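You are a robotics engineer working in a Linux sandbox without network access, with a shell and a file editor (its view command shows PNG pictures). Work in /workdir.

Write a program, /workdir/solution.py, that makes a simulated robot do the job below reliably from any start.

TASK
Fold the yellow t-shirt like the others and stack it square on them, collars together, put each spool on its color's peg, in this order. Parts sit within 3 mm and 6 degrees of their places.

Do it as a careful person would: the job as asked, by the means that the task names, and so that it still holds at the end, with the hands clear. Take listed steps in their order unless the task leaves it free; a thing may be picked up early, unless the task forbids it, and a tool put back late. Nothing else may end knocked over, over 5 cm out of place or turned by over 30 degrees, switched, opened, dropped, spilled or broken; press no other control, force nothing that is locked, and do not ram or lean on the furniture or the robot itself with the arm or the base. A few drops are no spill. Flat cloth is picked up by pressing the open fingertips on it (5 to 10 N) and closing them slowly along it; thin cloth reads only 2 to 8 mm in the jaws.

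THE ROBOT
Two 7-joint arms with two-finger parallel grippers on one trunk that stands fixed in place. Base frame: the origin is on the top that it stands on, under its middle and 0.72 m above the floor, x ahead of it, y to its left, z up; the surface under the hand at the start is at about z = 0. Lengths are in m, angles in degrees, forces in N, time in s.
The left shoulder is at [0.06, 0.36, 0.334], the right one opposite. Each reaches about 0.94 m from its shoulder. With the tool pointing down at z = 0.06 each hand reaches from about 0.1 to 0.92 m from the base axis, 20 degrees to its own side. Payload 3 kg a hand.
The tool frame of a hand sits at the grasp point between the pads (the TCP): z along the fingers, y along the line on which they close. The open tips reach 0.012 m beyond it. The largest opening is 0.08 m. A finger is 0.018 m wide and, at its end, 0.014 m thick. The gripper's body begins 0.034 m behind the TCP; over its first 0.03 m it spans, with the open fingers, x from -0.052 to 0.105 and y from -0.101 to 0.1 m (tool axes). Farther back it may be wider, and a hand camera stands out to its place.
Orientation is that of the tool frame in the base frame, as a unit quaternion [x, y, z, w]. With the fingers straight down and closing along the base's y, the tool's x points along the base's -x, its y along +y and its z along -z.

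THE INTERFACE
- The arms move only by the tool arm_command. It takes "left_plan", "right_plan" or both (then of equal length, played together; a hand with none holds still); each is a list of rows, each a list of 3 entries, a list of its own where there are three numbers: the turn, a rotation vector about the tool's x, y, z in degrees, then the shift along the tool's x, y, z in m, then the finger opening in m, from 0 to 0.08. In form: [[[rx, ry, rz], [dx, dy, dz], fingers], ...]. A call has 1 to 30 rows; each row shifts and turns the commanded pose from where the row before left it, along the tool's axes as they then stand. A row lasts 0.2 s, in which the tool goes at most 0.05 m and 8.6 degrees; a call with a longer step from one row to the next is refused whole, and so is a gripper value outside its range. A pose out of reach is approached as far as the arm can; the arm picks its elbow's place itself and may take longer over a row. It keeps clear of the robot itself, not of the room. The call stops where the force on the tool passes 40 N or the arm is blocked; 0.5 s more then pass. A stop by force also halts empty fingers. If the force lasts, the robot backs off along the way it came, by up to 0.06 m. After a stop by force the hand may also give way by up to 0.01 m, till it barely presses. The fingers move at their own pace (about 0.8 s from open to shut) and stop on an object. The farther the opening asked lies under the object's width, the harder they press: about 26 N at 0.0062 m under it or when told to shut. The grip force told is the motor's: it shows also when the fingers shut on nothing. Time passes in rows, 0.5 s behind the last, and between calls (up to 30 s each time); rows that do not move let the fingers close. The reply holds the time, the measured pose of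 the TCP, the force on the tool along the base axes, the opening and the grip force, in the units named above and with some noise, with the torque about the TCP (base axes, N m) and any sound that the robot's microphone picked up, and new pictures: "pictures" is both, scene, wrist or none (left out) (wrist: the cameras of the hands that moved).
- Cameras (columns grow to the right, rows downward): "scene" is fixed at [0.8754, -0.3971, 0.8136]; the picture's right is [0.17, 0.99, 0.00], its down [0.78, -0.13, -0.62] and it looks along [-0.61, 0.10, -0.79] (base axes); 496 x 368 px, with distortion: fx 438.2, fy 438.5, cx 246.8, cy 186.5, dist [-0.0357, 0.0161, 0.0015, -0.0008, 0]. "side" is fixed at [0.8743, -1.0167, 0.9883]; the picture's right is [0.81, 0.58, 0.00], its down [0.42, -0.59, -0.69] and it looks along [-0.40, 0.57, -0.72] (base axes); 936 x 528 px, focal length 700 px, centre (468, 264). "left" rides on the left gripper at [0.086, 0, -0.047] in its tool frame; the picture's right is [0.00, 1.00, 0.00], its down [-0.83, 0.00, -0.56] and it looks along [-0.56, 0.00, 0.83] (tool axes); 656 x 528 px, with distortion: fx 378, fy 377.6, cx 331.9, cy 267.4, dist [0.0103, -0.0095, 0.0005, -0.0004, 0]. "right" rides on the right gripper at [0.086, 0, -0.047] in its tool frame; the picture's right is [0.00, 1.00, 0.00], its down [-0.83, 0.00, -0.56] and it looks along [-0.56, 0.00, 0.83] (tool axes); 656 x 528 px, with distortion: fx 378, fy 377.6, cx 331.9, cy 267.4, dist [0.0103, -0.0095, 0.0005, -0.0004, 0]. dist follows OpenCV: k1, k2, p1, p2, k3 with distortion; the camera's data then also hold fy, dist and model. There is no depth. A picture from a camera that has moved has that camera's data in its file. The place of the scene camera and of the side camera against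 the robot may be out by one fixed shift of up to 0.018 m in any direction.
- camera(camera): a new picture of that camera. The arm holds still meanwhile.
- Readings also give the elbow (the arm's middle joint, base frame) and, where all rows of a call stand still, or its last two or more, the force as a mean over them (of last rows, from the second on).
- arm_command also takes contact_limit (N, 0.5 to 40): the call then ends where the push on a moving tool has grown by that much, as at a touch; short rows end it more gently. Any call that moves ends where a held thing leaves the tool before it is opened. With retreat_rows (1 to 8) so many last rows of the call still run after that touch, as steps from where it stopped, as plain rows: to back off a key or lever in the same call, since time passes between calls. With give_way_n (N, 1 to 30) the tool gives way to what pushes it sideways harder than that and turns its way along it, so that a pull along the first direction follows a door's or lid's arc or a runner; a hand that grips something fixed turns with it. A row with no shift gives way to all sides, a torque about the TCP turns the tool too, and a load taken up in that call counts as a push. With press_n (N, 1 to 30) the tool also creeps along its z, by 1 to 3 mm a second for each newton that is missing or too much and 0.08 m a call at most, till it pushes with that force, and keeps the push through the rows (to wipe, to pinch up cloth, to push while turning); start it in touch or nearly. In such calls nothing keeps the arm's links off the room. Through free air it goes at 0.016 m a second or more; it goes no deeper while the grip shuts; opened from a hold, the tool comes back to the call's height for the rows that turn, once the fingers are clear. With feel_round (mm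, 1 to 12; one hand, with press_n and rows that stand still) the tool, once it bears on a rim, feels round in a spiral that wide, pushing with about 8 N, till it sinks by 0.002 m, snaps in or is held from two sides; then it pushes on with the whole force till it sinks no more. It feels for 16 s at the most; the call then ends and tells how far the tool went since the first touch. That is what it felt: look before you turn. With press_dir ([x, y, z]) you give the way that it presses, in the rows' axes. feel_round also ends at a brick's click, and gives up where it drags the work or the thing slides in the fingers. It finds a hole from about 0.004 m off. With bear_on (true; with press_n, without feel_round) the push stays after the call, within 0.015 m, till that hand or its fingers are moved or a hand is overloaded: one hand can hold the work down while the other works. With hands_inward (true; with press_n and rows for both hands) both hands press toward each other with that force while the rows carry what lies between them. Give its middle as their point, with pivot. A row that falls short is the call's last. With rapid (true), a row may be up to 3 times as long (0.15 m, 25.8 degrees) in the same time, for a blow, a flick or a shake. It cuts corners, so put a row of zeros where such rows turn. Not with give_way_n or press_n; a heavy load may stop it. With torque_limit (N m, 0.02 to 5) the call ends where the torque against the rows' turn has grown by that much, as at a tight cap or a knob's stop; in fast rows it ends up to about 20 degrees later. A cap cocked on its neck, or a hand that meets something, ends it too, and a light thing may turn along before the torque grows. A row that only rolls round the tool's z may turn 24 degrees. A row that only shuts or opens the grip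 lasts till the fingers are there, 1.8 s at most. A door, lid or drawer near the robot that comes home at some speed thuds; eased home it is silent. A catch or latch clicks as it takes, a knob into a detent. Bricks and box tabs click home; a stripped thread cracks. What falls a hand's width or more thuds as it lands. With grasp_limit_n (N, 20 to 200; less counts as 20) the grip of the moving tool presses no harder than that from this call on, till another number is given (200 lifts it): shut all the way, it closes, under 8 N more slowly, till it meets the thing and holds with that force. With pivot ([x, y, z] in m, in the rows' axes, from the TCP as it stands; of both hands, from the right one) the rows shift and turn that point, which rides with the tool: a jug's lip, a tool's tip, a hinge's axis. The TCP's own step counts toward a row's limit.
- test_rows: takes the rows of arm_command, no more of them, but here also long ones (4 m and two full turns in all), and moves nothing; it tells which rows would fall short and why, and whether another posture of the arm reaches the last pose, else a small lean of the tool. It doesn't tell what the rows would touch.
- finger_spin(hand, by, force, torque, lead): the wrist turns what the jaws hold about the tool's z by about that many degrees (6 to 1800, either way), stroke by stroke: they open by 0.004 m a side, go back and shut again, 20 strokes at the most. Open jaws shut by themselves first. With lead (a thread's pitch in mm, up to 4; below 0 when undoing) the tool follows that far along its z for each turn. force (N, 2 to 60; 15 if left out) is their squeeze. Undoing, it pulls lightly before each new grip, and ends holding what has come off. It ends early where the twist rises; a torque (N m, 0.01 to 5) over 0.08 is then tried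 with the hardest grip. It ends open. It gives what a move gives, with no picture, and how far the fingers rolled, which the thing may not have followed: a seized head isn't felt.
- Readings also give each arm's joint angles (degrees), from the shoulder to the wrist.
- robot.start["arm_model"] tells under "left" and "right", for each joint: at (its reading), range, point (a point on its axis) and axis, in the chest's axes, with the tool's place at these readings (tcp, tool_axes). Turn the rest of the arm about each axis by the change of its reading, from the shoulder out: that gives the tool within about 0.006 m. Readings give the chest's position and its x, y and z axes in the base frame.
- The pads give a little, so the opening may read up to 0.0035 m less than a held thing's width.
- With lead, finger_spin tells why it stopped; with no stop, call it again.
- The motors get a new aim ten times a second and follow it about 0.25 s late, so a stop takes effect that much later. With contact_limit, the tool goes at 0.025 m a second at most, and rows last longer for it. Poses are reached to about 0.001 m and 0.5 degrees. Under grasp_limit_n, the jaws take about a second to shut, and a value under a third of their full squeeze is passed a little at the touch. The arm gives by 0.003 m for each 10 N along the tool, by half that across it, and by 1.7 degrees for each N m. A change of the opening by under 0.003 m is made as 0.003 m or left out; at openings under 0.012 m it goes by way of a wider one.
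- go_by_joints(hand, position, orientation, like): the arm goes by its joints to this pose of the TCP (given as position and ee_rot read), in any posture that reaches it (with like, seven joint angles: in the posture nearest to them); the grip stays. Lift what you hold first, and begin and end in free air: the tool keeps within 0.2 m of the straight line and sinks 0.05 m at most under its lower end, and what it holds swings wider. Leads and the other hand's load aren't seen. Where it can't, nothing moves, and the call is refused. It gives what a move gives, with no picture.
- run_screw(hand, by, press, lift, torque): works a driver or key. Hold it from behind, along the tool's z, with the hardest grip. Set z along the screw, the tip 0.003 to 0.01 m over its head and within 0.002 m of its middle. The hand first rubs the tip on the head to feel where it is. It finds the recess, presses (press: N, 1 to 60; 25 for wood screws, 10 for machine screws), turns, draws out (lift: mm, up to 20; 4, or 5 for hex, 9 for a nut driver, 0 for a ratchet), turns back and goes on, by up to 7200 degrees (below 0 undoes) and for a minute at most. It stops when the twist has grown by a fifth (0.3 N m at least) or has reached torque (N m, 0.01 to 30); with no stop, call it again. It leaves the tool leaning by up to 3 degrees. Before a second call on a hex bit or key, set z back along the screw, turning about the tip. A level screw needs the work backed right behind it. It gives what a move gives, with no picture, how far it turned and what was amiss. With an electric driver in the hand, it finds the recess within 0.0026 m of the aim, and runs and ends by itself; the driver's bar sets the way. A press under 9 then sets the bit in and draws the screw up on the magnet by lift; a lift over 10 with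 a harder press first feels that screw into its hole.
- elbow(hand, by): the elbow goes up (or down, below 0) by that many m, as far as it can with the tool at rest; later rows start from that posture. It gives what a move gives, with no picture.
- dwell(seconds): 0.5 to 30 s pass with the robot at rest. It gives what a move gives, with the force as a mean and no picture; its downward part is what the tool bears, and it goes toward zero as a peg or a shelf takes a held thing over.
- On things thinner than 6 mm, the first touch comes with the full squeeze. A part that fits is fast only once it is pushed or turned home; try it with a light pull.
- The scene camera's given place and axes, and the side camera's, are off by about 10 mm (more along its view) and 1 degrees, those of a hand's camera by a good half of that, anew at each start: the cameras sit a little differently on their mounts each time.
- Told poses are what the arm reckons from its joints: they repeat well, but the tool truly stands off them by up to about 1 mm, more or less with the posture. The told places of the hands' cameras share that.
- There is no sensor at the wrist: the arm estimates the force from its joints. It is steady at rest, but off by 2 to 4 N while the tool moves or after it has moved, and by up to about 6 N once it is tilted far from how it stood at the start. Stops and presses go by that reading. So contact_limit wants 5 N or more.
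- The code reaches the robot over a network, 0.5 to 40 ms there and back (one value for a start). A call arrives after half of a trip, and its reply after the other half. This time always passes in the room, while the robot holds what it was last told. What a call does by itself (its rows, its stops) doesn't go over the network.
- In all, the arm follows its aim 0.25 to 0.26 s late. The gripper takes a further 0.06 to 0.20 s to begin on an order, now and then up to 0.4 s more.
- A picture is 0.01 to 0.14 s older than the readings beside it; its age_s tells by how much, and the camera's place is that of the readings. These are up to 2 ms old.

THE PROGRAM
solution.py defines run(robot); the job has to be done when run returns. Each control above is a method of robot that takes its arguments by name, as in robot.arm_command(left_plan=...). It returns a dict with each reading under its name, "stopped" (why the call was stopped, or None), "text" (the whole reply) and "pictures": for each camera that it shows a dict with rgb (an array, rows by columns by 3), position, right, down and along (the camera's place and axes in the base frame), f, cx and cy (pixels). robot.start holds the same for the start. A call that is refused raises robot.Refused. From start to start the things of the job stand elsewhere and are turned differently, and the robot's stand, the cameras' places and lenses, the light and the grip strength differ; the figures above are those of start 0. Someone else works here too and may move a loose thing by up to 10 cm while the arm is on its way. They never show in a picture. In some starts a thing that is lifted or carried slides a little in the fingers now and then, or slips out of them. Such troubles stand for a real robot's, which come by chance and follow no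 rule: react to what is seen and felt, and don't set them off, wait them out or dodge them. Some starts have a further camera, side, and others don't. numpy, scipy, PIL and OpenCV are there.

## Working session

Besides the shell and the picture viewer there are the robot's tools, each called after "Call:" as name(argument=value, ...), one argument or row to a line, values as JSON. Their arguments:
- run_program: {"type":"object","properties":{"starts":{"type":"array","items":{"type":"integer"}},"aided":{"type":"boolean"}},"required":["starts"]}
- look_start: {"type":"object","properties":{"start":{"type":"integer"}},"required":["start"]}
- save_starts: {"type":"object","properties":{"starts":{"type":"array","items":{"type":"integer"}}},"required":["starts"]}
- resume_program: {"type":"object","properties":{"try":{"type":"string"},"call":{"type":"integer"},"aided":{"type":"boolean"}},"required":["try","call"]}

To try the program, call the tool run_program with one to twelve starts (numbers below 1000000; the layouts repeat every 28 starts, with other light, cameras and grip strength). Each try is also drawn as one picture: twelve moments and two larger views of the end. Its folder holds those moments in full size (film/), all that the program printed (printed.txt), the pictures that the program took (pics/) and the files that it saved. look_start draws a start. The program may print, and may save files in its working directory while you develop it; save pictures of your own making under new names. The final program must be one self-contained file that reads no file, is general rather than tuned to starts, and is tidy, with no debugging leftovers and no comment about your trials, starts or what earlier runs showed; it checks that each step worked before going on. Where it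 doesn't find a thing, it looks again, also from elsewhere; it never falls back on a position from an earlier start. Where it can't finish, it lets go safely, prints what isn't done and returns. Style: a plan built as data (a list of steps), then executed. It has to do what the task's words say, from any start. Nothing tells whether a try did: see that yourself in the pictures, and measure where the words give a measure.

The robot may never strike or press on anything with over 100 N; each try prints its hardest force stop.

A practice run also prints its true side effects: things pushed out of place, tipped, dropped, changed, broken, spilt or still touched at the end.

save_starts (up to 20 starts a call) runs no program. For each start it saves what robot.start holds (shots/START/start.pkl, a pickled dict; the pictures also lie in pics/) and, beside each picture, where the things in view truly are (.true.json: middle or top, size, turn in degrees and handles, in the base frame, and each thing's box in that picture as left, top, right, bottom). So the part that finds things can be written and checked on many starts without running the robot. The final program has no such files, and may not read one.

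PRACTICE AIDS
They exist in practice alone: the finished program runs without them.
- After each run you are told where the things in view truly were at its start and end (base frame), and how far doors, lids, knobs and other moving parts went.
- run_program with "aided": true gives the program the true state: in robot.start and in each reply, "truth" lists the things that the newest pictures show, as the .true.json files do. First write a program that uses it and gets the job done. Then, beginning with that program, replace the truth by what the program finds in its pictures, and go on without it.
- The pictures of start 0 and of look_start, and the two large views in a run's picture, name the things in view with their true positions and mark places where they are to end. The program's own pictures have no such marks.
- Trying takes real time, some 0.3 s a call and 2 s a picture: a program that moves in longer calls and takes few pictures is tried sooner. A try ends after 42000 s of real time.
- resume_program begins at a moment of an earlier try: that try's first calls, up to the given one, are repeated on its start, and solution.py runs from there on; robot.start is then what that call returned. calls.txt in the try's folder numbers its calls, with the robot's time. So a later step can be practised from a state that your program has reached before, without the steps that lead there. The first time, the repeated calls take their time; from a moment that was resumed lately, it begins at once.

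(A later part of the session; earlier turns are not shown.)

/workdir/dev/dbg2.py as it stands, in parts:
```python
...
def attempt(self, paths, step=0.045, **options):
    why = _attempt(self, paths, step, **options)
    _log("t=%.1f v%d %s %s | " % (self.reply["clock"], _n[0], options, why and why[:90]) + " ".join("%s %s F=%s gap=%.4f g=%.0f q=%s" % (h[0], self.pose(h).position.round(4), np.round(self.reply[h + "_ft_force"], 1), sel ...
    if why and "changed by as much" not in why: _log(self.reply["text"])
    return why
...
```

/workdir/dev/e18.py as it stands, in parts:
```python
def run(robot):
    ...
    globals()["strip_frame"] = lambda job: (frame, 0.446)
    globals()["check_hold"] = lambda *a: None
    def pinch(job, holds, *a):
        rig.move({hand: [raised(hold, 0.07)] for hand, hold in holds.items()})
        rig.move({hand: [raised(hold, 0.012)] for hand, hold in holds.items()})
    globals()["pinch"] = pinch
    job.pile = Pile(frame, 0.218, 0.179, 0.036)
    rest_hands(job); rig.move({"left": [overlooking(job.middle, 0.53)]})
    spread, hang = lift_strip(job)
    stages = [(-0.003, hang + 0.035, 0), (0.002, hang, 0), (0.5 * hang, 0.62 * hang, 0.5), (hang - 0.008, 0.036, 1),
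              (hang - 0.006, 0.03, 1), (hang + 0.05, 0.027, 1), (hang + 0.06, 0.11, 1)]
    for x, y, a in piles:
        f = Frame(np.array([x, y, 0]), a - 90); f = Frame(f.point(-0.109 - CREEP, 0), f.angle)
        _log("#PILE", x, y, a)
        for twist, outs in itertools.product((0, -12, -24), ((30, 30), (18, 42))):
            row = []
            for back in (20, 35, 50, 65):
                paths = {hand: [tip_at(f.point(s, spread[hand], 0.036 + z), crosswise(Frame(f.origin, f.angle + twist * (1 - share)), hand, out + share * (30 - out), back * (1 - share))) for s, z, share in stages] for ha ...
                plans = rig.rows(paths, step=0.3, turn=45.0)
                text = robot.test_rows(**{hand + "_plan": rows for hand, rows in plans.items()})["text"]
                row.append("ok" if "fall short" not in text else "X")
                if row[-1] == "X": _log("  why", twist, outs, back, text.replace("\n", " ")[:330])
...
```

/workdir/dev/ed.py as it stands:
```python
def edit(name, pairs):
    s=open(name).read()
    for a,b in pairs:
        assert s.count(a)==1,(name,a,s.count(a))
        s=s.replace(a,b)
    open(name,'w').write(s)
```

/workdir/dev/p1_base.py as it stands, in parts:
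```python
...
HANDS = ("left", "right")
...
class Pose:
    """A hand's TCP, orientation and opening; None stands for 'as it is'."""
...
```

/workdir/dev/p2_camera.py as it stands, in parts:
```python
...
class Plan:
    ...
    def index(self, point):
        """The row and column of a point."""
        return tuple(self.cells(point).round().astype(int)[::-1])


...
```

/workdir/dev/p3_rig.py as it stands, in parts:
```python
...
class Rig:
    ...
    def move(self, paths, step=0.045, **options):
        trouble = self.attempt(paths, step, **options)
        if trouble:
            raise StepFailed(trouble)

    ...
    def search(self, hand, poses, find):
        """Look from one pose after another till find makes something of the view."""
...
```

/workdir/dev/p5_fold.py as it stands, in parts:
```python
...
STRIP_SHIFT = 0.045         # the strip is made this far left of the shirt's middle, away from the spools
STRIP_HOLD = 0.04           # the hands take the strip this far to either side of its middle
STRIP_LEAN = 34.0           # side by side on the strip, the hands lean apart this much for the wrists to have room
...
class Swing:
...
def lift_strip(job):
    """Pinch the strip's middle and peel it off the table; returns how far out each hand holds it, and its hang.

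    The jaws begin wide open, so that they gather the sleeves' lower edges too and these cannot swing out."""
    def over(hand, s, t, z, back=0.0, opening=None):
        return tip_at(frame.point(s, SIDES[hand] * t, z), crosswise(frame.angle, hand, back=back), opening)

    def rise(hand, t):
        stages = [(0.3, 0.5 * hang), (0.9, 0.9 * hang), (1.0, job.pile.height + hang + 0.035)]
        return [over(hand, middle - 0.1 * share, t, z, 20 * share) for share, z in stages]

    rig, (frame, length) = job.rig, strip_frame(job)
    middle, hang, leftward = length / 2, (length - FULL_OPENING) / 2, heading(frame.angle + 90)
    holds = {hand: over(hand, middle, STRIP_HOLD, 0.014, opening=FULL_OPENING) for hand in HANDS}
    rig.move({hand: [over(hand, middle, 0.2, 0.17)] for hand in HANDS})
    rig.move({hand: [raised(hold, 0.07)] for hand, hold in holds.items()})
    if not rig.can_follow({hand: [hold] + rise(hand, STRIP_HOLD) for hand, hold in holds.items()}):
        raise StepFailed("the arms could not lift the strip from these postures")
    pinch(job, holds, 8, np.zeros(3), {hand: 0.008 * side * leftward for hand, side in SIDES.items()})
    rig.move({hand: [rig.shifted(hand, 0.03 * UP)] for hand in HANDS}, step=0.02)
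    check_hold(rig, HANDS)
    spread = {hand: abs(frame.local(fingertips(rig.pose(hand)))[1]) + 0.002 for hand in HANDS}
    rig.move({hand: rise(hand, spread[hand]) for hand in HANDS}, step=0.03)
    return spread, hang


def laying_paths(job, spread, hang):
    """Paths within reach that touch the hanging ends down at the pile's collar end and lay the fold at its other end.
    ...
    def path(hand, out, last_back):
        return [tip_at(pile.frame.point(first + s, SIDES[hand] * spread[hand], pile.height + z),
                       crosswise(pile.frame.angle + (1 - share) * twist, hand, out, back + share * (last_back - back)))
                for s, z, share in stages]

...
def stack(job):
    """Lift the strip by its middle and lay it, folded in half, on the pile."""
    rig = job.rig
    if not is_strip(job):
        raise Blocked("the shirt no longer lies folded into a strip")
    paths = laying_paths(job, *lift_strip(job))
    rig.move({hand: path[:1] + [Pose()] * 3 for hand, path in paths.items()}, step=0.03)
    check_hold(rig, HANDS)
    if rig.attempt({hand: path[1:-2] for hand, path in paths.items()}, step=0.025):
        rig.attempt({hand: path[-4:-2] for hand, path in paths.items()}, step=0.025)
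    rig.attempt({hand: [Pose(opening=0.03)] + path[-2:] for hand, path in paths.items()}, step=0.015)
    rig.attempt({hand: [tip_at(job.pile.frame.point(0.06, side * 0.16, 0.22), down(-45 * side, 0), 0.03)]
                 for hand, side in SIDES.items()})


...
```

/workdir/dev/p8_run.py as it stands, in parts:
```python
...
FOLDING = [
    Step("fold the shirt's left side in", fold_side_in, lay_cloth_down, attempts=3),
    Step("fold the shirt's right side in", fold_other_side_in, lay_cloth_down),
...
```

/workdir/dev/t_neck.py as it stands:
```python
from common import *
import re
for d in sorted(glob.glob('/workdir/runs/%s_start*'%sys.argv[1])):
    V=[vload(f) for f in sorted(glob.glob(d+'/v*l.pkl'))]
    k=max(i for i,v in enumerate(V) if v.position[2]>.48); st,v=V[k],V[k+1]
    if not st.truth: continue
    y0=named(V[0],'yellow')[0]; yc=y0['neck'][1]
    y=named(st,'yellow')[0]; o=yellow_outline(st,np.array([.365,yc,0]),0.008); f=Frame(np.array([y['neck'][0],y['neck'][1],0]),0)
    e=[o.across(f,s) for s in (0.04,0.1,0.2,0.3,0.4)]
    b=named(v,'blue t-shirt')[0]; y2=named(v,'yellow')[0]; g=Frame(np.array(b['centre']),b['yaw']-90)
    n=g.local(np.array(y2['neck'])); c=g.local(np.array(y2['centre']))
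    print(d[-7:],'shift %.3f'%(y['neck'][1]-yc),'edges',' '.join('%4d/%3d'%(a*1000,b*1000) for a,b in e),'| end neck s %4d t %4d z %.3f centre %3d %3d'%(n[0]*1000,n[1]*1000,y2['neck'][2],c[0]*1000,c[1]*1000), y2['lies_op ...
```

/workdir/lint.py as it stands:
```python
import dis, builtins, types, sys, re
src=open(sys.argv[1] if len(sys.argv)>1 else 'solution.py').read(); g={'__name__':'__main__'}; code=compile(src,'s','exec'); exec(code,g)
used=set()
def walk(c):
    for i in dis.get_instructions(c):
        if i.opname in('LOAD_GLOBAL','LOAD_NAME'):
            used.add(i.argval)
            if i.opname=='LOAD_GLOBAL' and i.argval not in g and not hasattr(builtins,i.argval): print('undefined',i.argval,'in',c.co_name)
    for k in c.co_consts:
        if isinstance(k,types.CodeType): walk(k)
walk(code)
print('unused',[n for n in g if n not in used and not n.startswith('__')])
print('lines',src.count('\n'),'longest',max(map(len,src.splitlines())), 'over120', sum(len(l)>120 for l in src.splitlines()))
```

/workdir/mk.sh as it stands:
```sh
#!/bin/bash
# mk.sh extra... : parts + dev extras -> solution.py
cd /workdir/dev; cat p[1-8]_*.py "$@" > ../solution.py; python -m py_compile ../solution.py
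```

```bash
cd /workdir; cat dev/e19.py dev/t_post.py; head -60 runs/032_start11/log.txt | sed 's/F=\[[^]]*\]//g; s/gap=[0-9.]* g=[0-9]*//g' | cut -c1-220
```

```text
def run(robot):
    job = Job(Rig(robot)); rig = job.rig
    sid = start_id(robot)
    globals()["check_hold"] = lambda *a: None
    def pinch(job, holds, *a):
        rig.move({hand: [raised(hold, 0.0)] for hand, hold in holds.items()})
        rig.move({hand: [replace(raised(hold, -0.004), opening=0.013)] for hand, hold in holds.items()})
    globals()["pinch"] = pinch
    globals()["is_strip"] = lambda job: True
    def joints(hand, pose, like):
        rig.reply = robot.go_by_joints(hand=hand, position=pose.position.tolist(), orientation=pose.rotation.as_quat().tolist(), like=like)
    keys = [k for k in LAYOUTS if len(LAYOUTS[k]) > 1]
    if sid == 11:
        job.middle = np.array([0.365, -0.055, 0]); frame = Frame(np.array([0.146, -0.007, 0]), 0.0)
        over = lambda hand, s, t, z, out, back=0: tip_at(frame.point(s, SIDES[hand] * t, z), crosswise(0, hand, out, back))
        joints("right", REST["right"], [-20,-6,3,128,-6,77,-14]); joints("left", overlooking(job.middle, 0.53), [12,12,34,87,12,100,47])
        rig.move({h: [over(h, .223, .2, .17, 30)] for h in HANDS}); rig.move({h: [over(h, .223, .04, .084, 33)] for h in HANDS})
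        lift = {h: [over(h, .223, .04, .014, 33), over(h, .223, .04, .04, 33)] + [over(h, .223 - .1 * k, .042, z, 30, 20 * k) for k, z in [(.3, .092), (.9, .165), (1, .254)]] for h in HANDS}
        print("gate on the failing lift:", rig.can_follow(lift), "| real:", rig.attempt(lift, step=0.03), np.round(rig.reply["left_joint angles"]))
    for n, k in enumerate(keys[[11, 3, 22].index(sid)::3] * 2):
        yc, x, y, a = LAYOUTS[k]; history = n < 9
        job.middle = np.array([0.365, yc, 0])
        frame = Frame(np.array([0.146, yc + 0.048, 0]), 0.0)
        globals()["strip_frame"] = lambda job: (frame, 0.446)
        job.pile = Pile(Frame(np.array([x, y, 0]), a - 90), 0.218, 0.179, 0.036)
        rest_hands(job)
        if history: joints("right", REST["right"], [-20,-6,3,128,-6,77,-14]); joints("left", overlooking(job.middle, 0.53), [12,12,34,87,12,100,47])
        else: rig.move({"left": [overlooking(job.middle, 0.53)]})
        _log("#PILE", k, x, y, a, history)
        try: stack(job)
        except Exception as e: print(k, history, "FAILED", e)
        _log("#END")
import sys,re,glob
lo=[-164,-99,-164,6,-164,-33,-209]; hi=[164,99,164,174,164,179,119]
for d in sorted(glob.glob('/workdir/runs/%s_start*'%sys.argv[1])):
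    for blk in open(d+'/log.txt').read().split('#PILE')[1:]:
        blk=blk.split('#END')[0]
        head=blk.split('\n')[0]; L=[l for l in blk.split('\n') if l.startswith('t=') and '| l' in l and ' r [' in l]
        out=[]
        for i in map(int,sys.argv[2:]):
            if i<len(L): out.append(re.findall(r'q=(\S+)',L[i])[0])
        print(head,'|',' | '.join(out),'F%d'%blk.count('#CAN False'), ' '.join(x[:100] for x in re.findall(r'(\w+) hand out of reach, approached as far as the arm can: (.*)',blk) for x in [x[0]+' '+x[1]]))
t=6.7 v0 {} None | l [0.3679 0.1994 0.1798]   q=26,-20,-5,167,55,33,-116 r [ 0.3692 -0.2135  0.1798]   q=28,-21,-10,168,51,32,-115
t=8.3 v0 {} None | l [0.369  0.0388 0.0926]   q=41,12,5,147,97,21,-137 r [ 0.368  -0.0527  0.0942]   q=46,10,-1,149,97,23,-138
#CAN True
t=13.4 v0 {} None | l [0.2723 0.042  0.2635]   q=-8,-39,49,157,70,72,-87 r [ 0.2733 -0.0562  0.2642]   q=42,-28,2,161,49,50,-75
t=14.1 v0 {} None | l [0.2724 0.0422 0.2644]   q=-8,-39,49,157,70,73,-87 r [ 0.2736 -0.0561  0.2639]   q=42,-28,2,161,49,50,-75
t=17.1 v0 {} None | r [ 0.4703 -0.4999  0.2999]   q=26,-8,-42,128,-10,78,-10
t=20.4 v0 {} None | l [0.4501 0.3791 0.3203]   q=-6,-14,4,133,-0,81,-3
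#PILE 0 0.449 0.257 111 True
t=28.6 v0 {} None | l [0.3686 0.0996 0.1801]   q=37,-11,0,160,73,28,-118 r [ 0.3681 -0.3135  0.1796]   q=14,-23,-20,168,40,44,-126
t=30.8 v0 {} None | l [ 0.3684 -0.0604  0.0934]   q=47,20,9,134,98,16,-130 r [ 0.3691 -0.154   0.0961]   q=39,3,-9,158,90,30,-145
#CAN True
t=31.9 v0 {} None | l [ 0.3699 -0.06    0.0241]   q=49,31,6,128,112,18,-146 r [ 0.3691 -0.153   0.0235]   q=38,19,-8,152,106,33,-162
t=33.8 v0 {} None | l [ 0.3686 -0.0606  0.0195]   q=49,31,5,128,112,19,-146 r [ 0.3688 -0.1538  0.0198]   q=38,20,-8,152,106,33,-163
t=34.7 v0 {} None | l [ 0.369  -0.0598  0.05  ]   q=48,26,6,131,107,18,-140 r [ 0.3684 -0.1544  0.0495]   q=38,13,-8,154,100,31,-157
t=37.8 v0 {} None | l [ 0.2719 -0.0595  0.2634]   q=46,-12,10,148,62,41,-75 r [ 0.2728 -0.155   0.2626]   q=28,-42,-4,170,42,60,-84
#CAN True
t=41.3 v0 {} None | l [0.3195 0.2602 0.2625]   q=13,-46,-15,173,33,60,-79 r [0.3554 0.1678 0.2623]   q=44,14,8,114,45,58,-80
t=45.1 v0 {} None | l [0.4845 0.3237 0.0769]   q=22,14,-22,148,84,36,-145 r [0.5204 0.2306 0.0763]   q=43,50,7,86,44,37,-99
t=48.2 v0 {} None | l [0.5462 0.348  0.1558]   q=21,8,-26,141,63,40,-126 r [0.5811 0.2539 0.1552]   q=42,54,4,68,37,50,-89
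t=50.8 v0 {} None | l [0.4464 0.4282 0.2315]   q=5,-19,-16,155,-7,44,-50 r [0.5627 0.129  0.2329]   q=65,35,-26,87,17,62,-10
#END
t=51.5 v0 {} None | l [0.4467 0.4278 0.2314]   q=5,-19,-16,155,-7,44,-50 r [0.5629 0.1292 0.2327]   q=65,35,-26,87,17,62,-10
t=56.1 v0 {} None | r [ 0.4692 -0.5019  0.3   ]   q=30,-9,-46,128,-11,78,-9
t=59.1 v0 {} None | l [0.45   0.3808 0.3199]   q=-5,-14,2,134,-0,80,-3
#PILE 3 0.359 0.331 109 True
t=66.3 v0 {} None | l [0.3681 0.2012 0.1803]   q=26,-20,-7,167,60,35,-122 r [ 0.3673 -0.2136  0.1798]   q=27,-20,-11,168,56,36,-121
t=68.0 v0 {} None | l [0.3681 0.0394 0.0937]   q=42,11,4,147,99,22,-139 r [ 0.3704 -0.0541  0.0941]   q=44,10,0,148,99,24,-140
#CAN True
t=68.9 v0 {} None | l [0.3697 0.0389 0.0242]   q=41,24,3,141,112,25,-155 r [ 0.3697 -0.0538  0.0239]   q=44,23,-1,142,113,26,-156
t=70.5 v0 {} None | l [0.3684 0.0406 0.0196]   q=42,25,3,140,114,24,-156 r [ 0.3688 -0.0532  0.0199]   q=44,24,-0,142,112,26,-155
t=71.4 v0 {} None | l [0.3691 0.0402 0.05  ]   q=41,19,4,143,108,23,-150 r [ 0.3693 -0.0543  0.0506]   q=44,18,0,145,106,25,-149
t=73.7 v0 {} None | l [0.2726 0.0436 0.2643]   q=38,-27,7,161,57,50,-80 r [ 0.2712 -0.0562  0.2628]   q=40,-29,4,162,55,49,-80
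#CAN False
#CAN False
#CAN False
#CAN False
#CAN True
t=77.2 v0 {} None | l [0.2325 0.339  0.2603]   q=-39,-46,11,171,33,98,-103 r [0.263  0.2471 0.2634]   q=49,22,13,106,50,62,-65
t=80.3 v0 {} None | l [0.397  0.3963 0.0749]   q=-32,6,17,160,72,34,-153 r [0.4294 0.3041 0.0764]   q=52,51,9,87,45,28,-91
t=83.2 v0 {} None | l [0.4589 0.4178 0.1568]   q=-31,-3,14,152,55,44,-134 r [0.492  0.3242 0.1552]   q=52,52,3,72,38,43,-81
t=85.5 v0 {} None | l [0.3629 0.5024 0.2315]   q=-48,-32,26,164,19,48,-84 r [0.4676 0.1983 0.2329]   q=77,33,-28,90,17,60,-1
#END
t=86.2 v0 {} None | l [0.3633 0.5023 0.2315]   q=-48,-32,26,164,19,48,-84 r [0.4675 0.1986 0.2326]   q=77,34,-28,90,17,61,-1
t=89.7 v0 {} None | r [ 0.4703 -0.4997  0.3   ]   q=27,-8,-42,128,-11,78,-10
t=93.5 v0 {} None | l [0.4501 0.3801 0.3198]   q=-6,-14,3,133,-0,81,-3
#PILE 6 0.459 0.333 88 True
t=100.8 v0 {} None | l [0.3678 0.1996 0.1794]   q=27,-19,-7,167,60,35,-122 r [ 0.3679 -0.2135  0.1795]   q=28,-20,-11,168,57,34,-122
t=103.0 v0 {} None | l [0.3703 0.0409 0.0944]   q=42,11,4,147,99,23,-139 r [ 0.3692 -0.0538  0.0945]   q=44,10,-0,149,99,24,-140
#CAN True
t=104.7 v0 {} None | l [0.3687 0.0389 0.0235]   q=42,24,3,141,113,24,-155 r [ 0.3681 -0.0541  0.0243]   q=44,23,-1,143,112,27,-156
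t=106.1 v0 {} None | l [0.3686 0.0401 0.0196]   q=42,25,3,140,113,25,-156 r [ 0.3688 -0.053   0.02  ]   q=44,24,-1,142,113,27,-156
t=107.0 v0 {} None | l [0.368  0.0399 0.0497]   q=42,19,4,143,108,23,-150 r [ 0.3694 -0.0532  0.0497]   q=44,18,-0,145,108,25,-150
t=109.5 v0 {} None | l [0.2721 0.0415 0.2636]   q=38,-27,7,161,58,49,-80 r [ 0.2718 -0.0553  0.2637]   q=40,-29,4,162,55,50,-79
#CAN True
t=113.0 v0 {} None | l [0.3424 0.3859 0.2634]   q=8,-26,-28,154,15,78,-108 r [0.338  0.2896 0.2645]   q=53,23,11,105,48,36,-55
t=116.1 v0 {} None | l [0.5179 0.3793 0.0764]   q=14,22,-24,135,59,52,-150 r [0.515  0.2825 0.0758]   q=49,54,7,83,42,20,-73
t=119.0 v0 {} None | l [0.5842 0.3776 0.1561]   q=13,18,-25,125,49,59,-137 r [0.5792 0.2805 0.156 ]   q=47,52,3,73,36,33,-66
t=121.3 v0 {} None | l [0.5245 0.4917 0.2319]   q=18,-4,-34,138,-2,45,-59 r [0.5134 0.1705 0.2324]   q=70,34,-25,88,16,61,-5
#END
t=122.1 v0 {} None | l [0.5245 0.4917 0.2318]   q=18,-4,-34,138,-2,45,-59 r [0.5137 0.1704 0.2323]   q=70,34,-25,88,16,61,-5
```

```bash
cd /workdir; grep -l "force on\|passed 40\|force pass" runs/0{21,28,31}_*/log.txt | head -20; cat runs/031_start110/printed.txt; grep -A400 "#STEP fold the shirt's left" runs/031_start110/log.txt | grep "^t=\|^#" | head -40 | cut -c1-330
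```

```text
runs/021_start32/log.txt
runs/021_start37/log.txt
runs/021_start39/log.txt
runs/021_start41/log.txt
runs/021_start42/log.txt
runs/021_start44/log.txt
runs/021_start46/log.txt
runs/021_start49/log.txt
runs/021_start51/log.txt
runs/021_start52/log.txt
runs/028_start56/log.txt
runs/028_start66/log.txt
runs/028_start73/log.txt
runs/028_start77/log.txt
runs/028_start78/log.txt
runs/028_start81/log.txt
runs/031_start103/log.txt
runs/031_start107/log.txt
runs/031_start110/log.txt
runs/031_start88/log.txt
fold the shirt's left side in, attempt 1: stopped in row 5 (left hand): the force on the tool passed its limit at 49 N (the readings are from after the stop); the commanded pose is now the measured one
fold the shirt's left side in, attempt 2: stopped in row 1 (left hand): the force on the tool passed its limit at 47 N (the readings are from after the stop); the commanded pose is now the measured one
lay the shirt folded on the pile, attempt 1: a pose is out of reach
lay the shirt folded on the pile, attempt 2: a garment is shorter than expected
lay the shirt folded on the pile, attempt 3: a garment is shorter than expected
Not done: lay the shirt folded on the pile
Not done: have the shirt square on the pile
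#STEP fold the shirt's left side in
t=68.1 v15 {} None | r [ 0.4705 -0.4999  0.2998] F=[ 1.3  0.9 -1.4] gap=0.0801 g=0 q=-36,-6,19,128,-4,77,-16
t=69.6 v15 {} None | l [ 0.419  -0.0569  0.4507] F=[ 2.8 -1.5 -2.2] gap=0.0801 g=0 q=27,10,17,87,15,101,45
t=75.1 v16 {} None | l [0.2761 0.183  0.0889] F=[ 1.9 -0.6 -0.7] gap=0.0420 g=0 q=28,-6,12,170,20,26,20 r [0.5615 0.1046 0.094 ] F=[-0.2  0.3 -1.2] gap=0.0420 g=0 q=17,46,30,94,-28,47,59
t=76.8 v16 {} None | l [0.2753 0.1858 0.0187] F=[ 2.4 -0.6 -1.2] gap=0.0420 g=0 q=27,14,14,167,27,10,13 r [0.5623 0.1053 0.0185] F=[ 0.9 -0.5 -1.2] gap=0.0420 g=0 q=21,54,25,91,-31,42,60
t=78.8 v16 {'press_n': 7.0} stopped in row 5 (left hand): the force on the tool passed its limit at 49 N (the readings | l [0.2752 0.1856 0.0151] F=[1.5 0.9 3.6] gap=0.0420 g=0 q=24,15,16,167,29,9,11 r [0.5635 0.1063 0.0145] F=[-0.8  0.2  0. ] gap=0.0420 g=0 q=22,54,25,90,-31,43,60
t=80.7 v16 {} None | l [0.2752 0.1856 0.0152] F=[2.  1.6 2.2] gap=0.0420 g=0 q=24,15,16,167,29,9,11 r [0.5642 0.1057 0.0141] F=[-1.5  0.5  0.5] gap=0.0420 g=0 q=21,54,25,90,-31,43,60
t=82.4 v16 {} None | l [0.2746 0.1853 0.1996] F=[ 2.3 -0.5 -2.2] gap=0.0420 g=0 q=25,-32,12,169,17,53,23 r [0.5638 0.1044 0.1998] F=[ 0.  -0.2 -0.7] gap=0.0420 g=0 q=16,36,33,93,-23,58,56
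t=87.5 v16 {} None | r [ 0.4697 -0.5011  0.3004] F=[-1.6  0.  -2.8] gap=0.0801 g=0 q=-24,-6,7,128,-5,78,-15
t=90.5 v16 {} None | l [0.4498 0.3787 0.3209] F=[ 1.3  0.3 -1.9] gap=0.0801 g=0 q=6,-14,-8,133,-3,81,-0
t=91.2 v16 {} None | r [ 0.47   -0.5003  0.2996] F=[-1.5  0.1 -2.2] gap=0.0801 g=0 q=-24,-6,7,128,-5,77,-15
t=94.1 v16 {} None | l [ 0.4163 -0.0557  0.4488] F=[ 1.5  1.4 -2.9] gap=0.0801 g=0 q=27,10,18,88,14,100,45
t=99.4 v17 {} None | l [0.2751 0.1844 0.0891] F=[ 2.3 -0.5 -1.4] gap=0.0414 g=0 q=27,-6,12,171,21,26,19 r [0.5631 0.105  0.0884] F=[-0.3 -0.3 -1.2] gap=0.0420 g=0 q=24,44,22,94,-22,46,55
t=100.5 v17 {} None | l [0.2747 0.1848 0.0185] F=[ 1.1 -0.1 -1.8] gap=0.0414 g=0 q=27,14,14,167,26,10,15 r [0.5629 0.1045 0.0186] F=[ 0.3 -0.6 -1.5] gap=0.0420 g=0 q=25,52,21,91,-25,41,57
t=102.0 v17 {'press_n': 7.0} None | l [0.2752 0.1851 0.0168] F=[ 2.   1.  -0.4] gap=0.0414 g=0 q=25,14,15,167,27,9,13 r [0.5646 0.1053 0.0138] F=[-0.9 -1.5  5.2] gap=0.0420 g=0 q=25,53,20,90,-25,41,57
t=102.8 v17 {'press_n': 7.0} stopped in row 1 (left hand): the force on the tool passed its limit at 47 N (the readings | l [0.2753 0.1849 0.0151] F=[ 4.3 -0.4 13.8] gap=0.0414 g=0 q=24,15,16,167,28,9,12 r [0.5644 0.1058 0.0144] F=[-0.2 -1.2 -0.4] gap=0.0420 g=0 q=25,53,20,90,-25,42,57
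t=103.9 v17 {} None | l [0.2754 0.1849 0.0154] F=[ 2.2 -1.1  3.9] gap=0.0414 g=1 q=24,15,16,167,28,9,13 r [0.5645 0.1054 0.0142] F=[-0.3 -0.5  0.2] gap=0.0420 g=0 q=25,53,20,90,-25,42,57
t=105.5 v17 {} None | l [0.2743 0.1842 0.1994] F=[ 1.7  0.1 -2.9] gap=0.0414 g=0 q=25,-32,12,169,17,53,24 r [0.5644 0.1054 0.2002] F=[-0.2  0.7 -0.2] gap=0.0420 g=0 q=22,34,25,92,-17,57,53
t=109.0 v17 {} None | r [ 0.4713 -0.4996  0.3002] F=[-1.5 -0.8 -0.8] gap=0.0801 g=0 q=-26,-6,10,128,-5,77,-15
t=112.2 v17 {} None | l [0.4501 0.3796 0.3199] F=[ 1.1 -0.3 -2.6] gap=0.0801 g=0 q=6,-14,-8,133,-2,81,-1
t=112.9 v17 {} None | r [ 0.4697 -0.5004  0.3001] F=[-1.2 -0.6 -1.2] gap=0.0801 g=0 q=-27,-6,10,128,-5,77,-15
t=116.4 v17 {} None | l [ 0.4182 -0.0555  0.4489] F=[ 2.4  0.4 -3.6] gap=0.0801 g=0 q=27,10,18,88,14,100,45
t=121.9 v18 {} None | l [0.2748 0.1832 0.0877] F=[ 1.2  0.4 -1. ] gap=0.0420 g=0 q=28,-6,12,171,21,26,20 r [0.5617 0.1069 0.0925] F=[-0.8 -0.3 -0.8] gap=0.0420 g=0 q=24,44,22,94,-22,46,55
t=123.6 v18 {} None | l [0.2753 0.1856 0.0188] F=[ 1.1  1.  -0.9] gap=0.0420 g=0 q=27,14,14,167,27,10,14 r [0.5631 0.1065 0.0187] F=[ 1.3  0.6 -1.4] gap=0.0420 g=0 q=26,52,19,91,-23,41,56
t=125.2 v18 {'press_n': 7.0} None | l [0.275  0.1856 0.0158] F=[-0.5  1.2  0.1] gap=0.0420 g=0 q=26,14,15,167,28,8,12 r [0.5639 0.107  0.0136] F=[-0.7 -1.7  6.7] gap=0.0423 g=1 q=26,53,19,90,-23,41,56
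t=126.7 v18 {'press_n': 7.0} None | l [0.275  0.1857 0.0154] F=[ 1.1 -0.6 -1. ] gap=0.0420 g=1 q=26,14,15,167,28,8,12 r [0.5639 0.107  0.0135] F=[-0.5 -2.  10.2] gap=0.0423 g=1 q=26,53,19,90,-23,41,56
t=128.2 v18 {'press_n': 7.0} None | l [0.2747 0.1856 0.0149] F=[ 0.2  0.7 26.5] gap=0.0420 g=0 q=26,15,15,167,28,8,12 r [0.5639 0.1069 0.0135] F=[-0.1 -0.7  8.8] gap=0.0423 g=1 q=26,53,19,90,-23,41,56
t=130.3 v18 {'press_n': 7.0} None | l [0.2748 0.1707 0.0161] F=[ 1.7  0.5 -0.7] gap=0.0120 g=0 q=28,15,15,166,28,10,15 r [0.5638 0.0935 0.0139] F=[0.2 1.9 4.7] gap=0.0108 g=0 q=25,52,19,93,-23,39,55
t=136.8 v18 {} None | l [0.2743 0.1706 0.0173] F=[ 0.5  0.  -0.7] gap=0.0021 g=34 q=28,14,14,166,27,10,15 r [0.5637 0.0919 0.014 ] F=[0.2 0.  1.4] gap=0.0039 g=13 q=25,51,19,93,-23,39,55
t=139.1 v18 {} None | l [0.2735 0.0224 0.151 ] F=[ 0.8  1.4 -2.8] gap=0.0021 g=34 q=39,-4,19,154,10,33,49 r [0.5651 0.0165 0.0805] F=[-1.   0.1 -1.6] gap=0.0039 g=13 q=12,42,26,100,-13,52,42
t=142.0 v18 {} None | l [ 0.2737 -0.1119  0.0512] F=[ 1.3  0.  -1.8] gap=0.0021 g=34 q=51,33,16,116,-15,54,78 r [ 0.5661 -0.0527  0.0508] F=[-1.6 -0.2 -1.5] gap=0.0039 g=14 q=-9,43,36,115,-2,33,20
t=144.9 v18 {} None | l [ 0.2738 -0.1472  0.1304] F=[ 2.2  0.4 -2.3] gap=0.0303 g=0 q=42,21,24,125,-2,39,66 r [ 0.5668 -0.0882  0.1312] F=[ 0.  -0.3 -0.8] gap=0.0297 g=0 q=-1,28,30,116,-13,48,36
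t=148.4 v18 {} None | r [ 0.4705 -0.4995  0.2989] F=[ 0.1 -0.7 -1.1] gap=0.0798 g=0 q=-29,-6,13,128,-5,77,-16
t=150.7 v18 {} None | l [ 0.419  -0.0559  0.4516] F=[ 1.5  0.7 -3.4] gap=0.0801 g=0 q=24,10,20,87,14,100,45
#STEP fold the shirt's right side in
t=155.9 v19 {} None | l [0.2094 0.0164 0.0887] F=[ 2.2  0.8 -0.8] gap=0.0420 g=0 q=34,5,31,158,26,22,40 r [0.5558 0.006  0.0894] F=[-0.7  0.4 -0.8] gap=0.0417 g=0 q=12,36,26,110,-26,42,54
t=157.6 v19 {} None | l [0.2089 0.0173 0.0187] F=[ 1.4  0.9 -0.9] gap=0.0420 g=0 q=37,21,26,155,19,9,42 r [0.5534 0.0068 0.0192] F=[-0.6 -0.9 -0.9] gap=0.0417 g=0 q=14,44,23,108,-31,37,58
t=159.1 v19 {'press_n': 7.0} None | l [0.209  0.0173 0.0156] F=[0.5 1.8 6.9] gap=0.0420 g=0 q=38,22,26,155,19,8,42 r [0.5543 0.0076 0.0144] F=[-1.8 -2.   7.7] gap=0.0420 g=1 q=15,45,22,107,-32,36,58
t=160.8 v19 {'press_n': 7.0} None | l [0.2088 0.0022 0.0166] F=[1.4 3.9 7.8] gap=0.0099 g=1 q=40,23,24,153,18,9,44 r [ 0.5544 -0.0066  0.0152] F=[-0.6  3.2  6.7] gap=0.0111 g=1 q=14,44,22,109,-32,35,57
t=167.0 v19 {} None | l [0.2082 0.0019 0.0176] F=[0.8 1.7 1.5] gap=0.0054 g=4 q=40,22,24,153,18,9,44 r [ 0.554  -0.0076  0.0158] F=[-1.5  0.8  4.1] gap=0.0039 g=12 q=14,43,22,110,-32,35,57
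```

```bash
cd /workdir; grep "^t=" runs/032_start11/log.txt | sed -n 8,14p | cut -c1-260; for d in runs/0{21,28,31}_*; do echo $d $(grep -c "" $d/printed.txt) $(grep -h "attempt" $d/printed.txt | cut -c1-110 | tr '\n' ';'); done
```

```text
t=30.8 v0 {} None | l [ 0.3684 -0.0604  0.0934] F=[-1.1 -0.3 -0.5] gap=0.0800 g=0 q=47,20,9,134,98,16,-130 r [ 0.3691 -0.154   0.0961] F=[-0.2  0.1  0.4] gap=0.0800 g=0 q=39,3,-9,158,90,30,-145
t=31.9 v0 {} None | l [ 0.3699 -0.06    0.0241] F=[-0.4 -0.6  0.7] gap=0.0800 g=0 q=49,31,6,128,112,18,-146 r [ 0.3691 -0.153   0.0235] F=[ 0.6 -1.3  1.3] gap=0.0800 g=0 q=38,19,-8,152,106,33,-162
t=33.8 v0 {} None | l [ 0.3686 -0.0606  0.0195] F=[-1.1 -0.6  1.3] gap=0.0250 g=0 q=49,31,5,128,112,19,-146 r [ 0.3688 -0.1538  0.0198] F=[ 0.1 -0.5  1.1] gap=0.0130 g=0 q=38,20,-8,152,106,33,-163
t=34.7 v0 {} None | l [ 0.369  -0.0598  0.05  ] F=[-0.2 -1.5 -0.5] gap=0.0113 g=0 q=48,26,6,131,107,18,-140 r [ 0.3684 -0.1544  0.0495] F=[-0.4  0.2 -0.5] gap=0.0130 g=0 q=38,13,-8,154,100,31,-157
t=37.8 v0 {} None | l [ 0.2719 -0.0595  0.2634] F=[-0.8 -0.3 -1.9] gap=0.0113 g=0 q=46,-12,10,148,62,41,-75 r [ 0.2728 -0.155   0.2626] F=[ 1.3 -0.6  0.3] gap=0.0130 g=0 q=28,-42,-4,170,42,60,-84
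t=41.3 v0 {} None | l [0.3195 0.2602 0.2625] F=[-0.6 -1.2 -0.7] gap=0.0113 g=0 q=13,-46,-15,173,33,60,-79 r [0.3554 0.1678 0.2623] F=[ 1.5 -1.5  1.1] gap=0.0130 g=0 q=44,14,8,114,45,58,-80
t=45.1 v0 {} None | l [0.4845 0.3237 0.0769] F=[-0.4 -0.9  0.9] gap=0.0113 g=0 q=22,14,-22,148,84,36,-145 r [0.5204 0.2306 0.0763] F=[ 0.4 -1.1  1.1] gap=0.0130 g=0 q=43,50,7,86,44,37,-99
runs/021_start32 3 have the shirt square on the pile, attempt 1: the folded shirt is not square on the pile;put the green spool on its peg, attempt 1: the spool no longer stands where it did;
runs/021_start33 1 put the orange spool on its peg, attempt 1: the spool no longer stands where it did;
runs/021_start37 2 put the white spool on its peg, attempt 1: stopped in row 9 (right hand): the held thing left the tool; the co;put the white spool on its peg, attempt 2: stopped in row 2 (right hand): the force on the tool passed its lim;
runs/021_start39 2 have the shirt square on the pile, attempt 1: the folded shirt is not square on the pile;
runs/021_start41 0
runs/021_start42 4 have the shirt square on the pile, attempt 1: the folded shirt is not square on the pile;put the red spool on its peg, attempt 1: stopped in row 4 (right hand): the held thing left the tool; the comm;put the white spool on its peg, attempt 1: the spool no longer stands where it did;
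runs/021_start44 0
runs/021_start46 2 have the shirt square on the pile, attempt 1: the folded shirt is not square on the pile;
runs/021_start48 0
runs/021_start49 2 have the shirt square on the pile, attempt 1: the folded shirt is not square on the pile;
runs/021_start51 2 put the white spool on its peg, attempt 1: stopped in row 3 (right hand): the held thing left the tool; the co;put the green spool on its peg, attempt 1: the spool no longer stands where it did;
runs/021_start52 0
runs/028_start56 0
runs/028_start57 0
runs/028_start58 0
runs/028_start59 0
runs/028_start60 0
runs/028_start64 2 lay the shirt folded on the pile, attempt 1: a pose is out of reach;put the red spool on its peg, attempt 1: the spool no longer stands where it did;
runs/028_start66 0
runs/028_start73 0
runs/028_start74 0
runs/028_start77 0
runs/028_start78 2 fold the shirt's left side in, attempt 1: stopped in row 2 (left hand): the force on the tool passed its limit;put the green spool on its peg, attempt 1: stopped in row 3 (right hand): the held thing left the tool; the co;
runs/028_start81 0
runs/031_start103 1 put the red spool on its peg, attempt 1: the spool no longer stands where it did;
runs/031_start107 0
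runs/031_start108 5 lay the shirt folded on the pile, attempt 1: a pose is out of reach;lay the shirt folded on the pile, attempt 2: a garment is shorter than expected;lay the shirt folded on the pile, attempt 3: a garment is shorter than expected;
runs/031_start110 7 fold the shirt's left side in, attempt 1: stopped in row 5 (left hand): the force on the tool passed its limit;fold the shirt's left side in, attempt 2: stopped in row 1 (left hand): the force on the tool passed its limit;lay the shirt folded on the pile, attempt 1: a pose is out of reach;lay the shirt folded on the pile, attempt 2: a garment is shorter than expected;lay the shirt folded on the pile, attempt 3: a garment is shorter than expected;
runs/031_start88 8 lay the shirt folded on the pile, attempt 1: a pose is out of reach;lay the shirt folded on the pile, attempt 2: a garment is shorter than expected;lay the shirt folded on the pile, attempt 3: a garment is shorter than expected;put the white spool on its peg, attempt 1: the spool no longer stands where it did;put the white spool on its peg, attempt 2: stopped in row 3 (right hand): the held thing left the tool; the co;put the green spool on its peg, attempt 1: the spool does not sit on the peg;
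runs/031_start89 5 lay the shirt folded on the pile, attempt 1: a pose is out of reach;lay the shirt folded on the pile, attempt 2: a garment is shorter than expected;lay the shirt folded on the pile, attempt 3: a garment is shorter than expected;
runs/031_start90 5 lay the shirt folded on the pile, attempt 1: a pose is out of reach;lay the shirt folded on the pile, attempt 2: a garment is shorter than expected;lay the shirt folded on the pile, attempt 3: a garment is shorter than expected;
runs/031_start91 6 lay the shirt folded on the pile, attempt 1: a pose is out of reach;lay the shirt folded on the pile, attempt 2: a garment is shorter than expected;lay the shirt folded on the pile, attempt 3: a garment is shorter than expected;put the purple spool on its peg, attempt 1: stopped in row 4 (right hand): the held thing left the tool; the c;
runs/031_start93 5 lay the shirt folded on the pile, attempt 1: a pose is out of reach;lay the shirt folded on the pile, attempt 2: a garment is shorter than expected;lay the shirt folded on the pile, attempt 3: a garment is shorter than expected;
runs/031_start95 6 lay the shirt folded on the pile, attempt 1: a pose is out of reach;lay the shirt folded on the pile, attempt 2: a garment is shorter than expected;lay the shirt folded on the pile, attempt 3: a garment is shorter than expected;put the purple spool on its peg, attempt 1: the spool no longer stands where it did;
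runs/031_start97 5 lay the shirt folded on the pile, attempt 1: a pose is out of reach;lay the shirt folded on the pile, attempt 2: a garment is shorter than expected;lay the shirt folded on the pile, attempt 3: a garment is shorter than expected;
runs/031_start99 0
```

```bash
cd /workdir; cat > dev/t_ch.py <<'E'
import re,glob,sys
for d in sorted(sum([glob.glob('/workdir/runs/%s_start*'%r) for r in sys.argv[1:]],[])):
    L=open(d+'/log.txt').read()
    blk=L[L.index("#STEP fold the shirt's left"):L.index("#STEP fold the shirt's right")]
    P=[l for l in blk.split('\n') if l.startswith('t=') and 'press_n' in l and '| l' in l]
    m=[re.search(r'\| l \[([^\]]*)\] F=\[([^\]]*)\] gap=(\S+) g=\S+ q=(\S+)',l) for l in P]
    print(d[-12:],m[0].group(1),m[0].group(4),'Fz',[float(x.group(2).split()[2]) for x in m], re.findall(r'limit at (\d+) N',blk)[::2])
E
python dev/t_ch.py 021 028 031 | sort -k3,3 -t' '
```

```text
Traceback (most recent call last):
  File "/workdir/dev/t_ch.py", line 7, in <module>
    print(d[-12:],m[0].group(1),m[0].group(4),'Fz',[float(x.group(2).split()[2]) for x in m], re.findall(r'limit at (\d+) N',blk)[::2])
                  ^^^^^^^^^^
AttributeError: 'NoneType' object has no attribute 'group'
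```

```bash
cd /workdir; sed -i 's/ q=(\\S+)/(?: q=(\\S+))?/' dev/t_ch.py; python dev/t_ch.py 021 028 031
```

```text
/021_start32 0.2798 0.1822 0.0152 None Fz [19.6, 1.1] []
/021_start33 0.278  0.1831 0.0158 None Fz [3.9, 29.0, 7.6] []
/021_start37 0.2795 0.172  0.0153 None Fz [5.0, 11.0] ['49']
/021_start39 0.2792 0.1821 0.0159 None Fz [1.7, 18.1, 1.2] []
/021_start41 0.2715 0.0755 0.0155 None Fz [12.2, 0.4] []
/021_start42 0.2771 0.1833 0.0159 None Fz [5.3, 33.8] []
/021_start44 0.2785 0.1829 0.0162 None Fz [1.8, 19.5, 1.8] []
/021_start46 0.2786 0.0846 0.0161 None Fz [7.2, 7.2, 4.1] []
/021_start48 0.2788 0.1657 0.0161 None Fz [2.2, 3.1, 15.0, 1.1] []
/021_start49 0.2738 0.0608 0.0164 None Fz [8.0, 11.2] []
/021_start51 0.2728 0.0833 0.0162 None Fz [5.0, 6.1] []
/021_start52 0.2726 0.1888 0.0154 None Fz [4.1, 3.8, 4.2, 0.8, 0.6] ['57']
/028_start56 0.2747 0.0843 0.0157 35,19,15,157,20,13,31 Fz [4.8, 6.0, 5.4] []
/028_start57 0.2771 0.186  0.0155 -2,17,28,167,-19,8,45 Fz [7.5, 10.4] []
/028_start58 0.2732 0.1371 0.0158 30,16,16,163,24,11,22 Fz [5.3, 8.7] []
/028_start59 0.2781 0.1597 0.0166 26,15,16,165,22,10,20 Fz [3.4, 4.2, 6.0, 21.7] []
/028_start60 0.2783 0.1863 0.0159 25,14,15,167,25,9,14 Fz [2.8, 17.8, 5.4] []
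/028_start64 0.2758 0.1836 0.016  28,14,13,166,29,10,12 Fz [5.2, 4.9] []
/028_start66 0.2781 0.1776 0.0162 25,15,16,166,26,9,15 Fz [2.7, 2.9, 3.5, 17.3, 1.0] []
/028_start73 0.2783 0.1824 0.0161 24,14,16,167,25,9,14 Fz [3.5, 3.1, 3.0, 3.6, 2.8] []
/028_start74 0.2787 0.0854 0.0161 35,19,15,156,19,14,30 Fz [2.9, 12.3, 28.2] []
/028_start77 0.2795 0.0642 0.016  34,20,17,154,13,14,37 Fz [1.7, 2.0, 19.4, -0.1] []
/028_start78 0.272  0.1856 0.0163 27,14,15,167,33,9,9 Fz [0.3, 3.4, 0.8, 13.7, 0.8] ['48']
/028_start81 0.2718 0.0856 0.0158 35,19,16,157,20,12,31 Fz [0.6, 3.1, 8.6, 21.5] []
031_start103 0.2758 0.0839 0.0155 33,19,17,157,18,13,32 Fz [6.0, 7.8] ['47']
031_start107 0.2768 0.0859 0.0156 29,19,19,157,12,13,36 Fz [4.1, 1.9, 1.3, 2.2, 22.5] []
031_start108 0.271  0.187  0.0157 -6,18,30,168,-28,8,53 Fz [4.7, 14.4, 11.0] []
031_start110 0.2752 0.1856 0.0151 24,15,16,167,29,9,11 Fz [3.6, -0.4, 13.8, 0.1, -1.0, 26.5, -0.7] ['49', '47']
/031_start88 0.2787 0.1827 0.0156 25,15,15,166,27,10,13 Fz [6.0, 27.1] []
/031_start89 0.2759 0.183  0.0159 31,14,11,166,32,10,10 Fz [4.5, 9.3, 3.9] []
/031_start90 0.2712 0.1855 0.0156 29,14,13,167,32,9,11 Fz [24.6, 7.8] []
/031_start91 0.279  0.1821 0.0163 24,15,16,166,24,9,15 Fz [2.6, 20.4, 3.9] []
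/031_start93 0.2786 0.1721 0.016  27,15,14,165,26,10,16 Fz [5.6, 4.7] []
/031_start95 0.2777 0.1845 0.0159 27,14,13,167,27,10,13 Fz [4.3, 3.7, 2.9, 8.0, 7.8] []
/031_start97 0.2768 0.0756 0.0154 33,20,17,156,15,14,35 Fz [5.3, 1.4] []
/031_start99 0.2759 0.0835 0.0156 38,19,13,156,22,14,29 Fz [4.7, 7.0, 2.4] []
```

```bash
cd /workdir; cat dev/ed.py; cat > /tmp/e.py <<'E'
import sys; sys.path.insert(0,'/workdir/dev')
from ed import edit
edit('p5_fold.py', [
("STRIP_HOLD = 0.04           # the hands take", "STRIP_HOLD = 0.043          # the hands take"),
("    rig.move({hand: rise(hand, spread[hand]) for hand in HANDS}, step=0.03)\n", "    rig.attempt({hand: rise(hand, spread[hand]) for hand in HANDS}, step=0.03)\n"),
("""    paths = laying_paths(job, *lift_strip(job))
    rig.move({hand: path[:1] + [Pose()] * 3 for hand, path in paths.items()}, step=0.03)
""", """    spread, hang = lift_strip(job)
    for _ in range(3):
        paths = laying_paths(job, spread, hang)
        if not rig.attempt({hand: path[:1] + [Pose()] * 3 for hand, path in paths.items()}, step=0.03):
            break
"""),
])
edit('p8_run.py', [("fold_side_in, lay_cloth_down, attempts=3", "fold_side_in, lay_cloth_down, attempts=4")])
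E
cd dev; python /tmp/e.py; cd ..; ./mk.sh dbg2.py; cd dev; python t_neck.py 031; python t_neck.py 028
```

```text
def edit(name, pairs):
    s=open(name).read()
    for a,b in pairs:
        assert s.count(a)==1,(name,a,s.count(a))
        s=s.replace(a,b)
    open(name,'w').write(s)
tart103 shift 0.037 edges  -73/ 95  -73/ 96  -71/ 99  -69/ 98  -56/ 99 | end neck s  -95 t    2 z 0.051 centre   8   6 0.25
tart107 shift 0.052 edges  -84/ 90  -85/ 90  -86/ 90  -88/ 90  -86/ 87 | end neck s  -87 t  -15 z 0.057 centre  13  -1 0.25
start56 shift 0.049 edges  -87/ 91  -87/ 93  -91/ 96  -89/ 96  -84/ 95 | end neck s -106 t    1 z 0.050 centre   1   0 0.28
start57 shift 0.045 edges  -74/ 96  -75/ 95  -76/ 95  -82/ 94  -87/ 91 | end neck s  -84 t  -35 z 0.061 centre   9  -2 0.26
start58 shift 0.044 edges  -72/ 94  -74/ 96  -72/ 98  -77/ 99  -80/ 96 | end neck s  -97 t  -14 z 0.049 centre   5   2 0.25
start59 shift 0.044 edges  -60/ 96  -64/ 96  -67/ 98  -71/ 97  -78/ 97 | end neck s -109 t    1 z 0.054 centre   0   6 0.25
start60 shift 0.055 edges  -73/ 92  -79/ 92  -87/ 90  -91/ 89  -91/ 85 | end neck s  -79 t  -14 z 0.049 centre  25  -2 0.26
start64 shift 0.037 edges  -74/ 97  -77/ 97  -80/ 95  -88/ 91  -96/ 87 | end neck s  -94 t   11 z 0.048 centre   8   5 0.26
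start66 shift 0.041 edges  -62/ 95  -63/ 96  -68/ 98  -75/ 95  -80/ 92 | end neck s  -90 t  -27 z 0.062 centre   6   1 0.25
start73 shift 0.045 edges  -73/ 97  -77/ 99  -80/100  -88/ 99  -88/ 97 | end neck s  -81 t  -15 z 0.047 centre   9   0 0.25
start74 shift 0.048 edges  -73/ 94  -74/ 96  -77/ 97  -80/ 96  -80/ 92 | end neck s  -82 t  -15 z 0.057 centre  17   0 0.26
start77 shift 0.051 edges  -74/ 90  -74/ 91  -77/ 94  -82/ 93  -84/ 90 | end neck s  -96 t  -22 z 0.050 centre   4   1 0.26
start78 shift 0.032 edges  -71/101  -68/103  -68/105  -68/104  -58/101 | end neck s -102 t  -16 z 0.046 centre   0   6 0.25
start81 shift 0.043 edges  -69/ 96  -76/ 99  -83/101  -86/100  -86/ 97 | end neck s -103 t   -7 z 0.048 centre   2   1 0.26Traceback (most recent call last):
  File "/workdir/dev/t_neck.py", line 5, in <module>
    k=max(i for i,v in enumerate(V) if v.position[2]>.48); st,v=V[k],V[k+1]
                                                                     ~^^^^^
IndexError: list index out of range
```

```bash
cd /workdir; python lint.py
```

```text
unused ['run']
lines 1392 longest 349 over120 3
```

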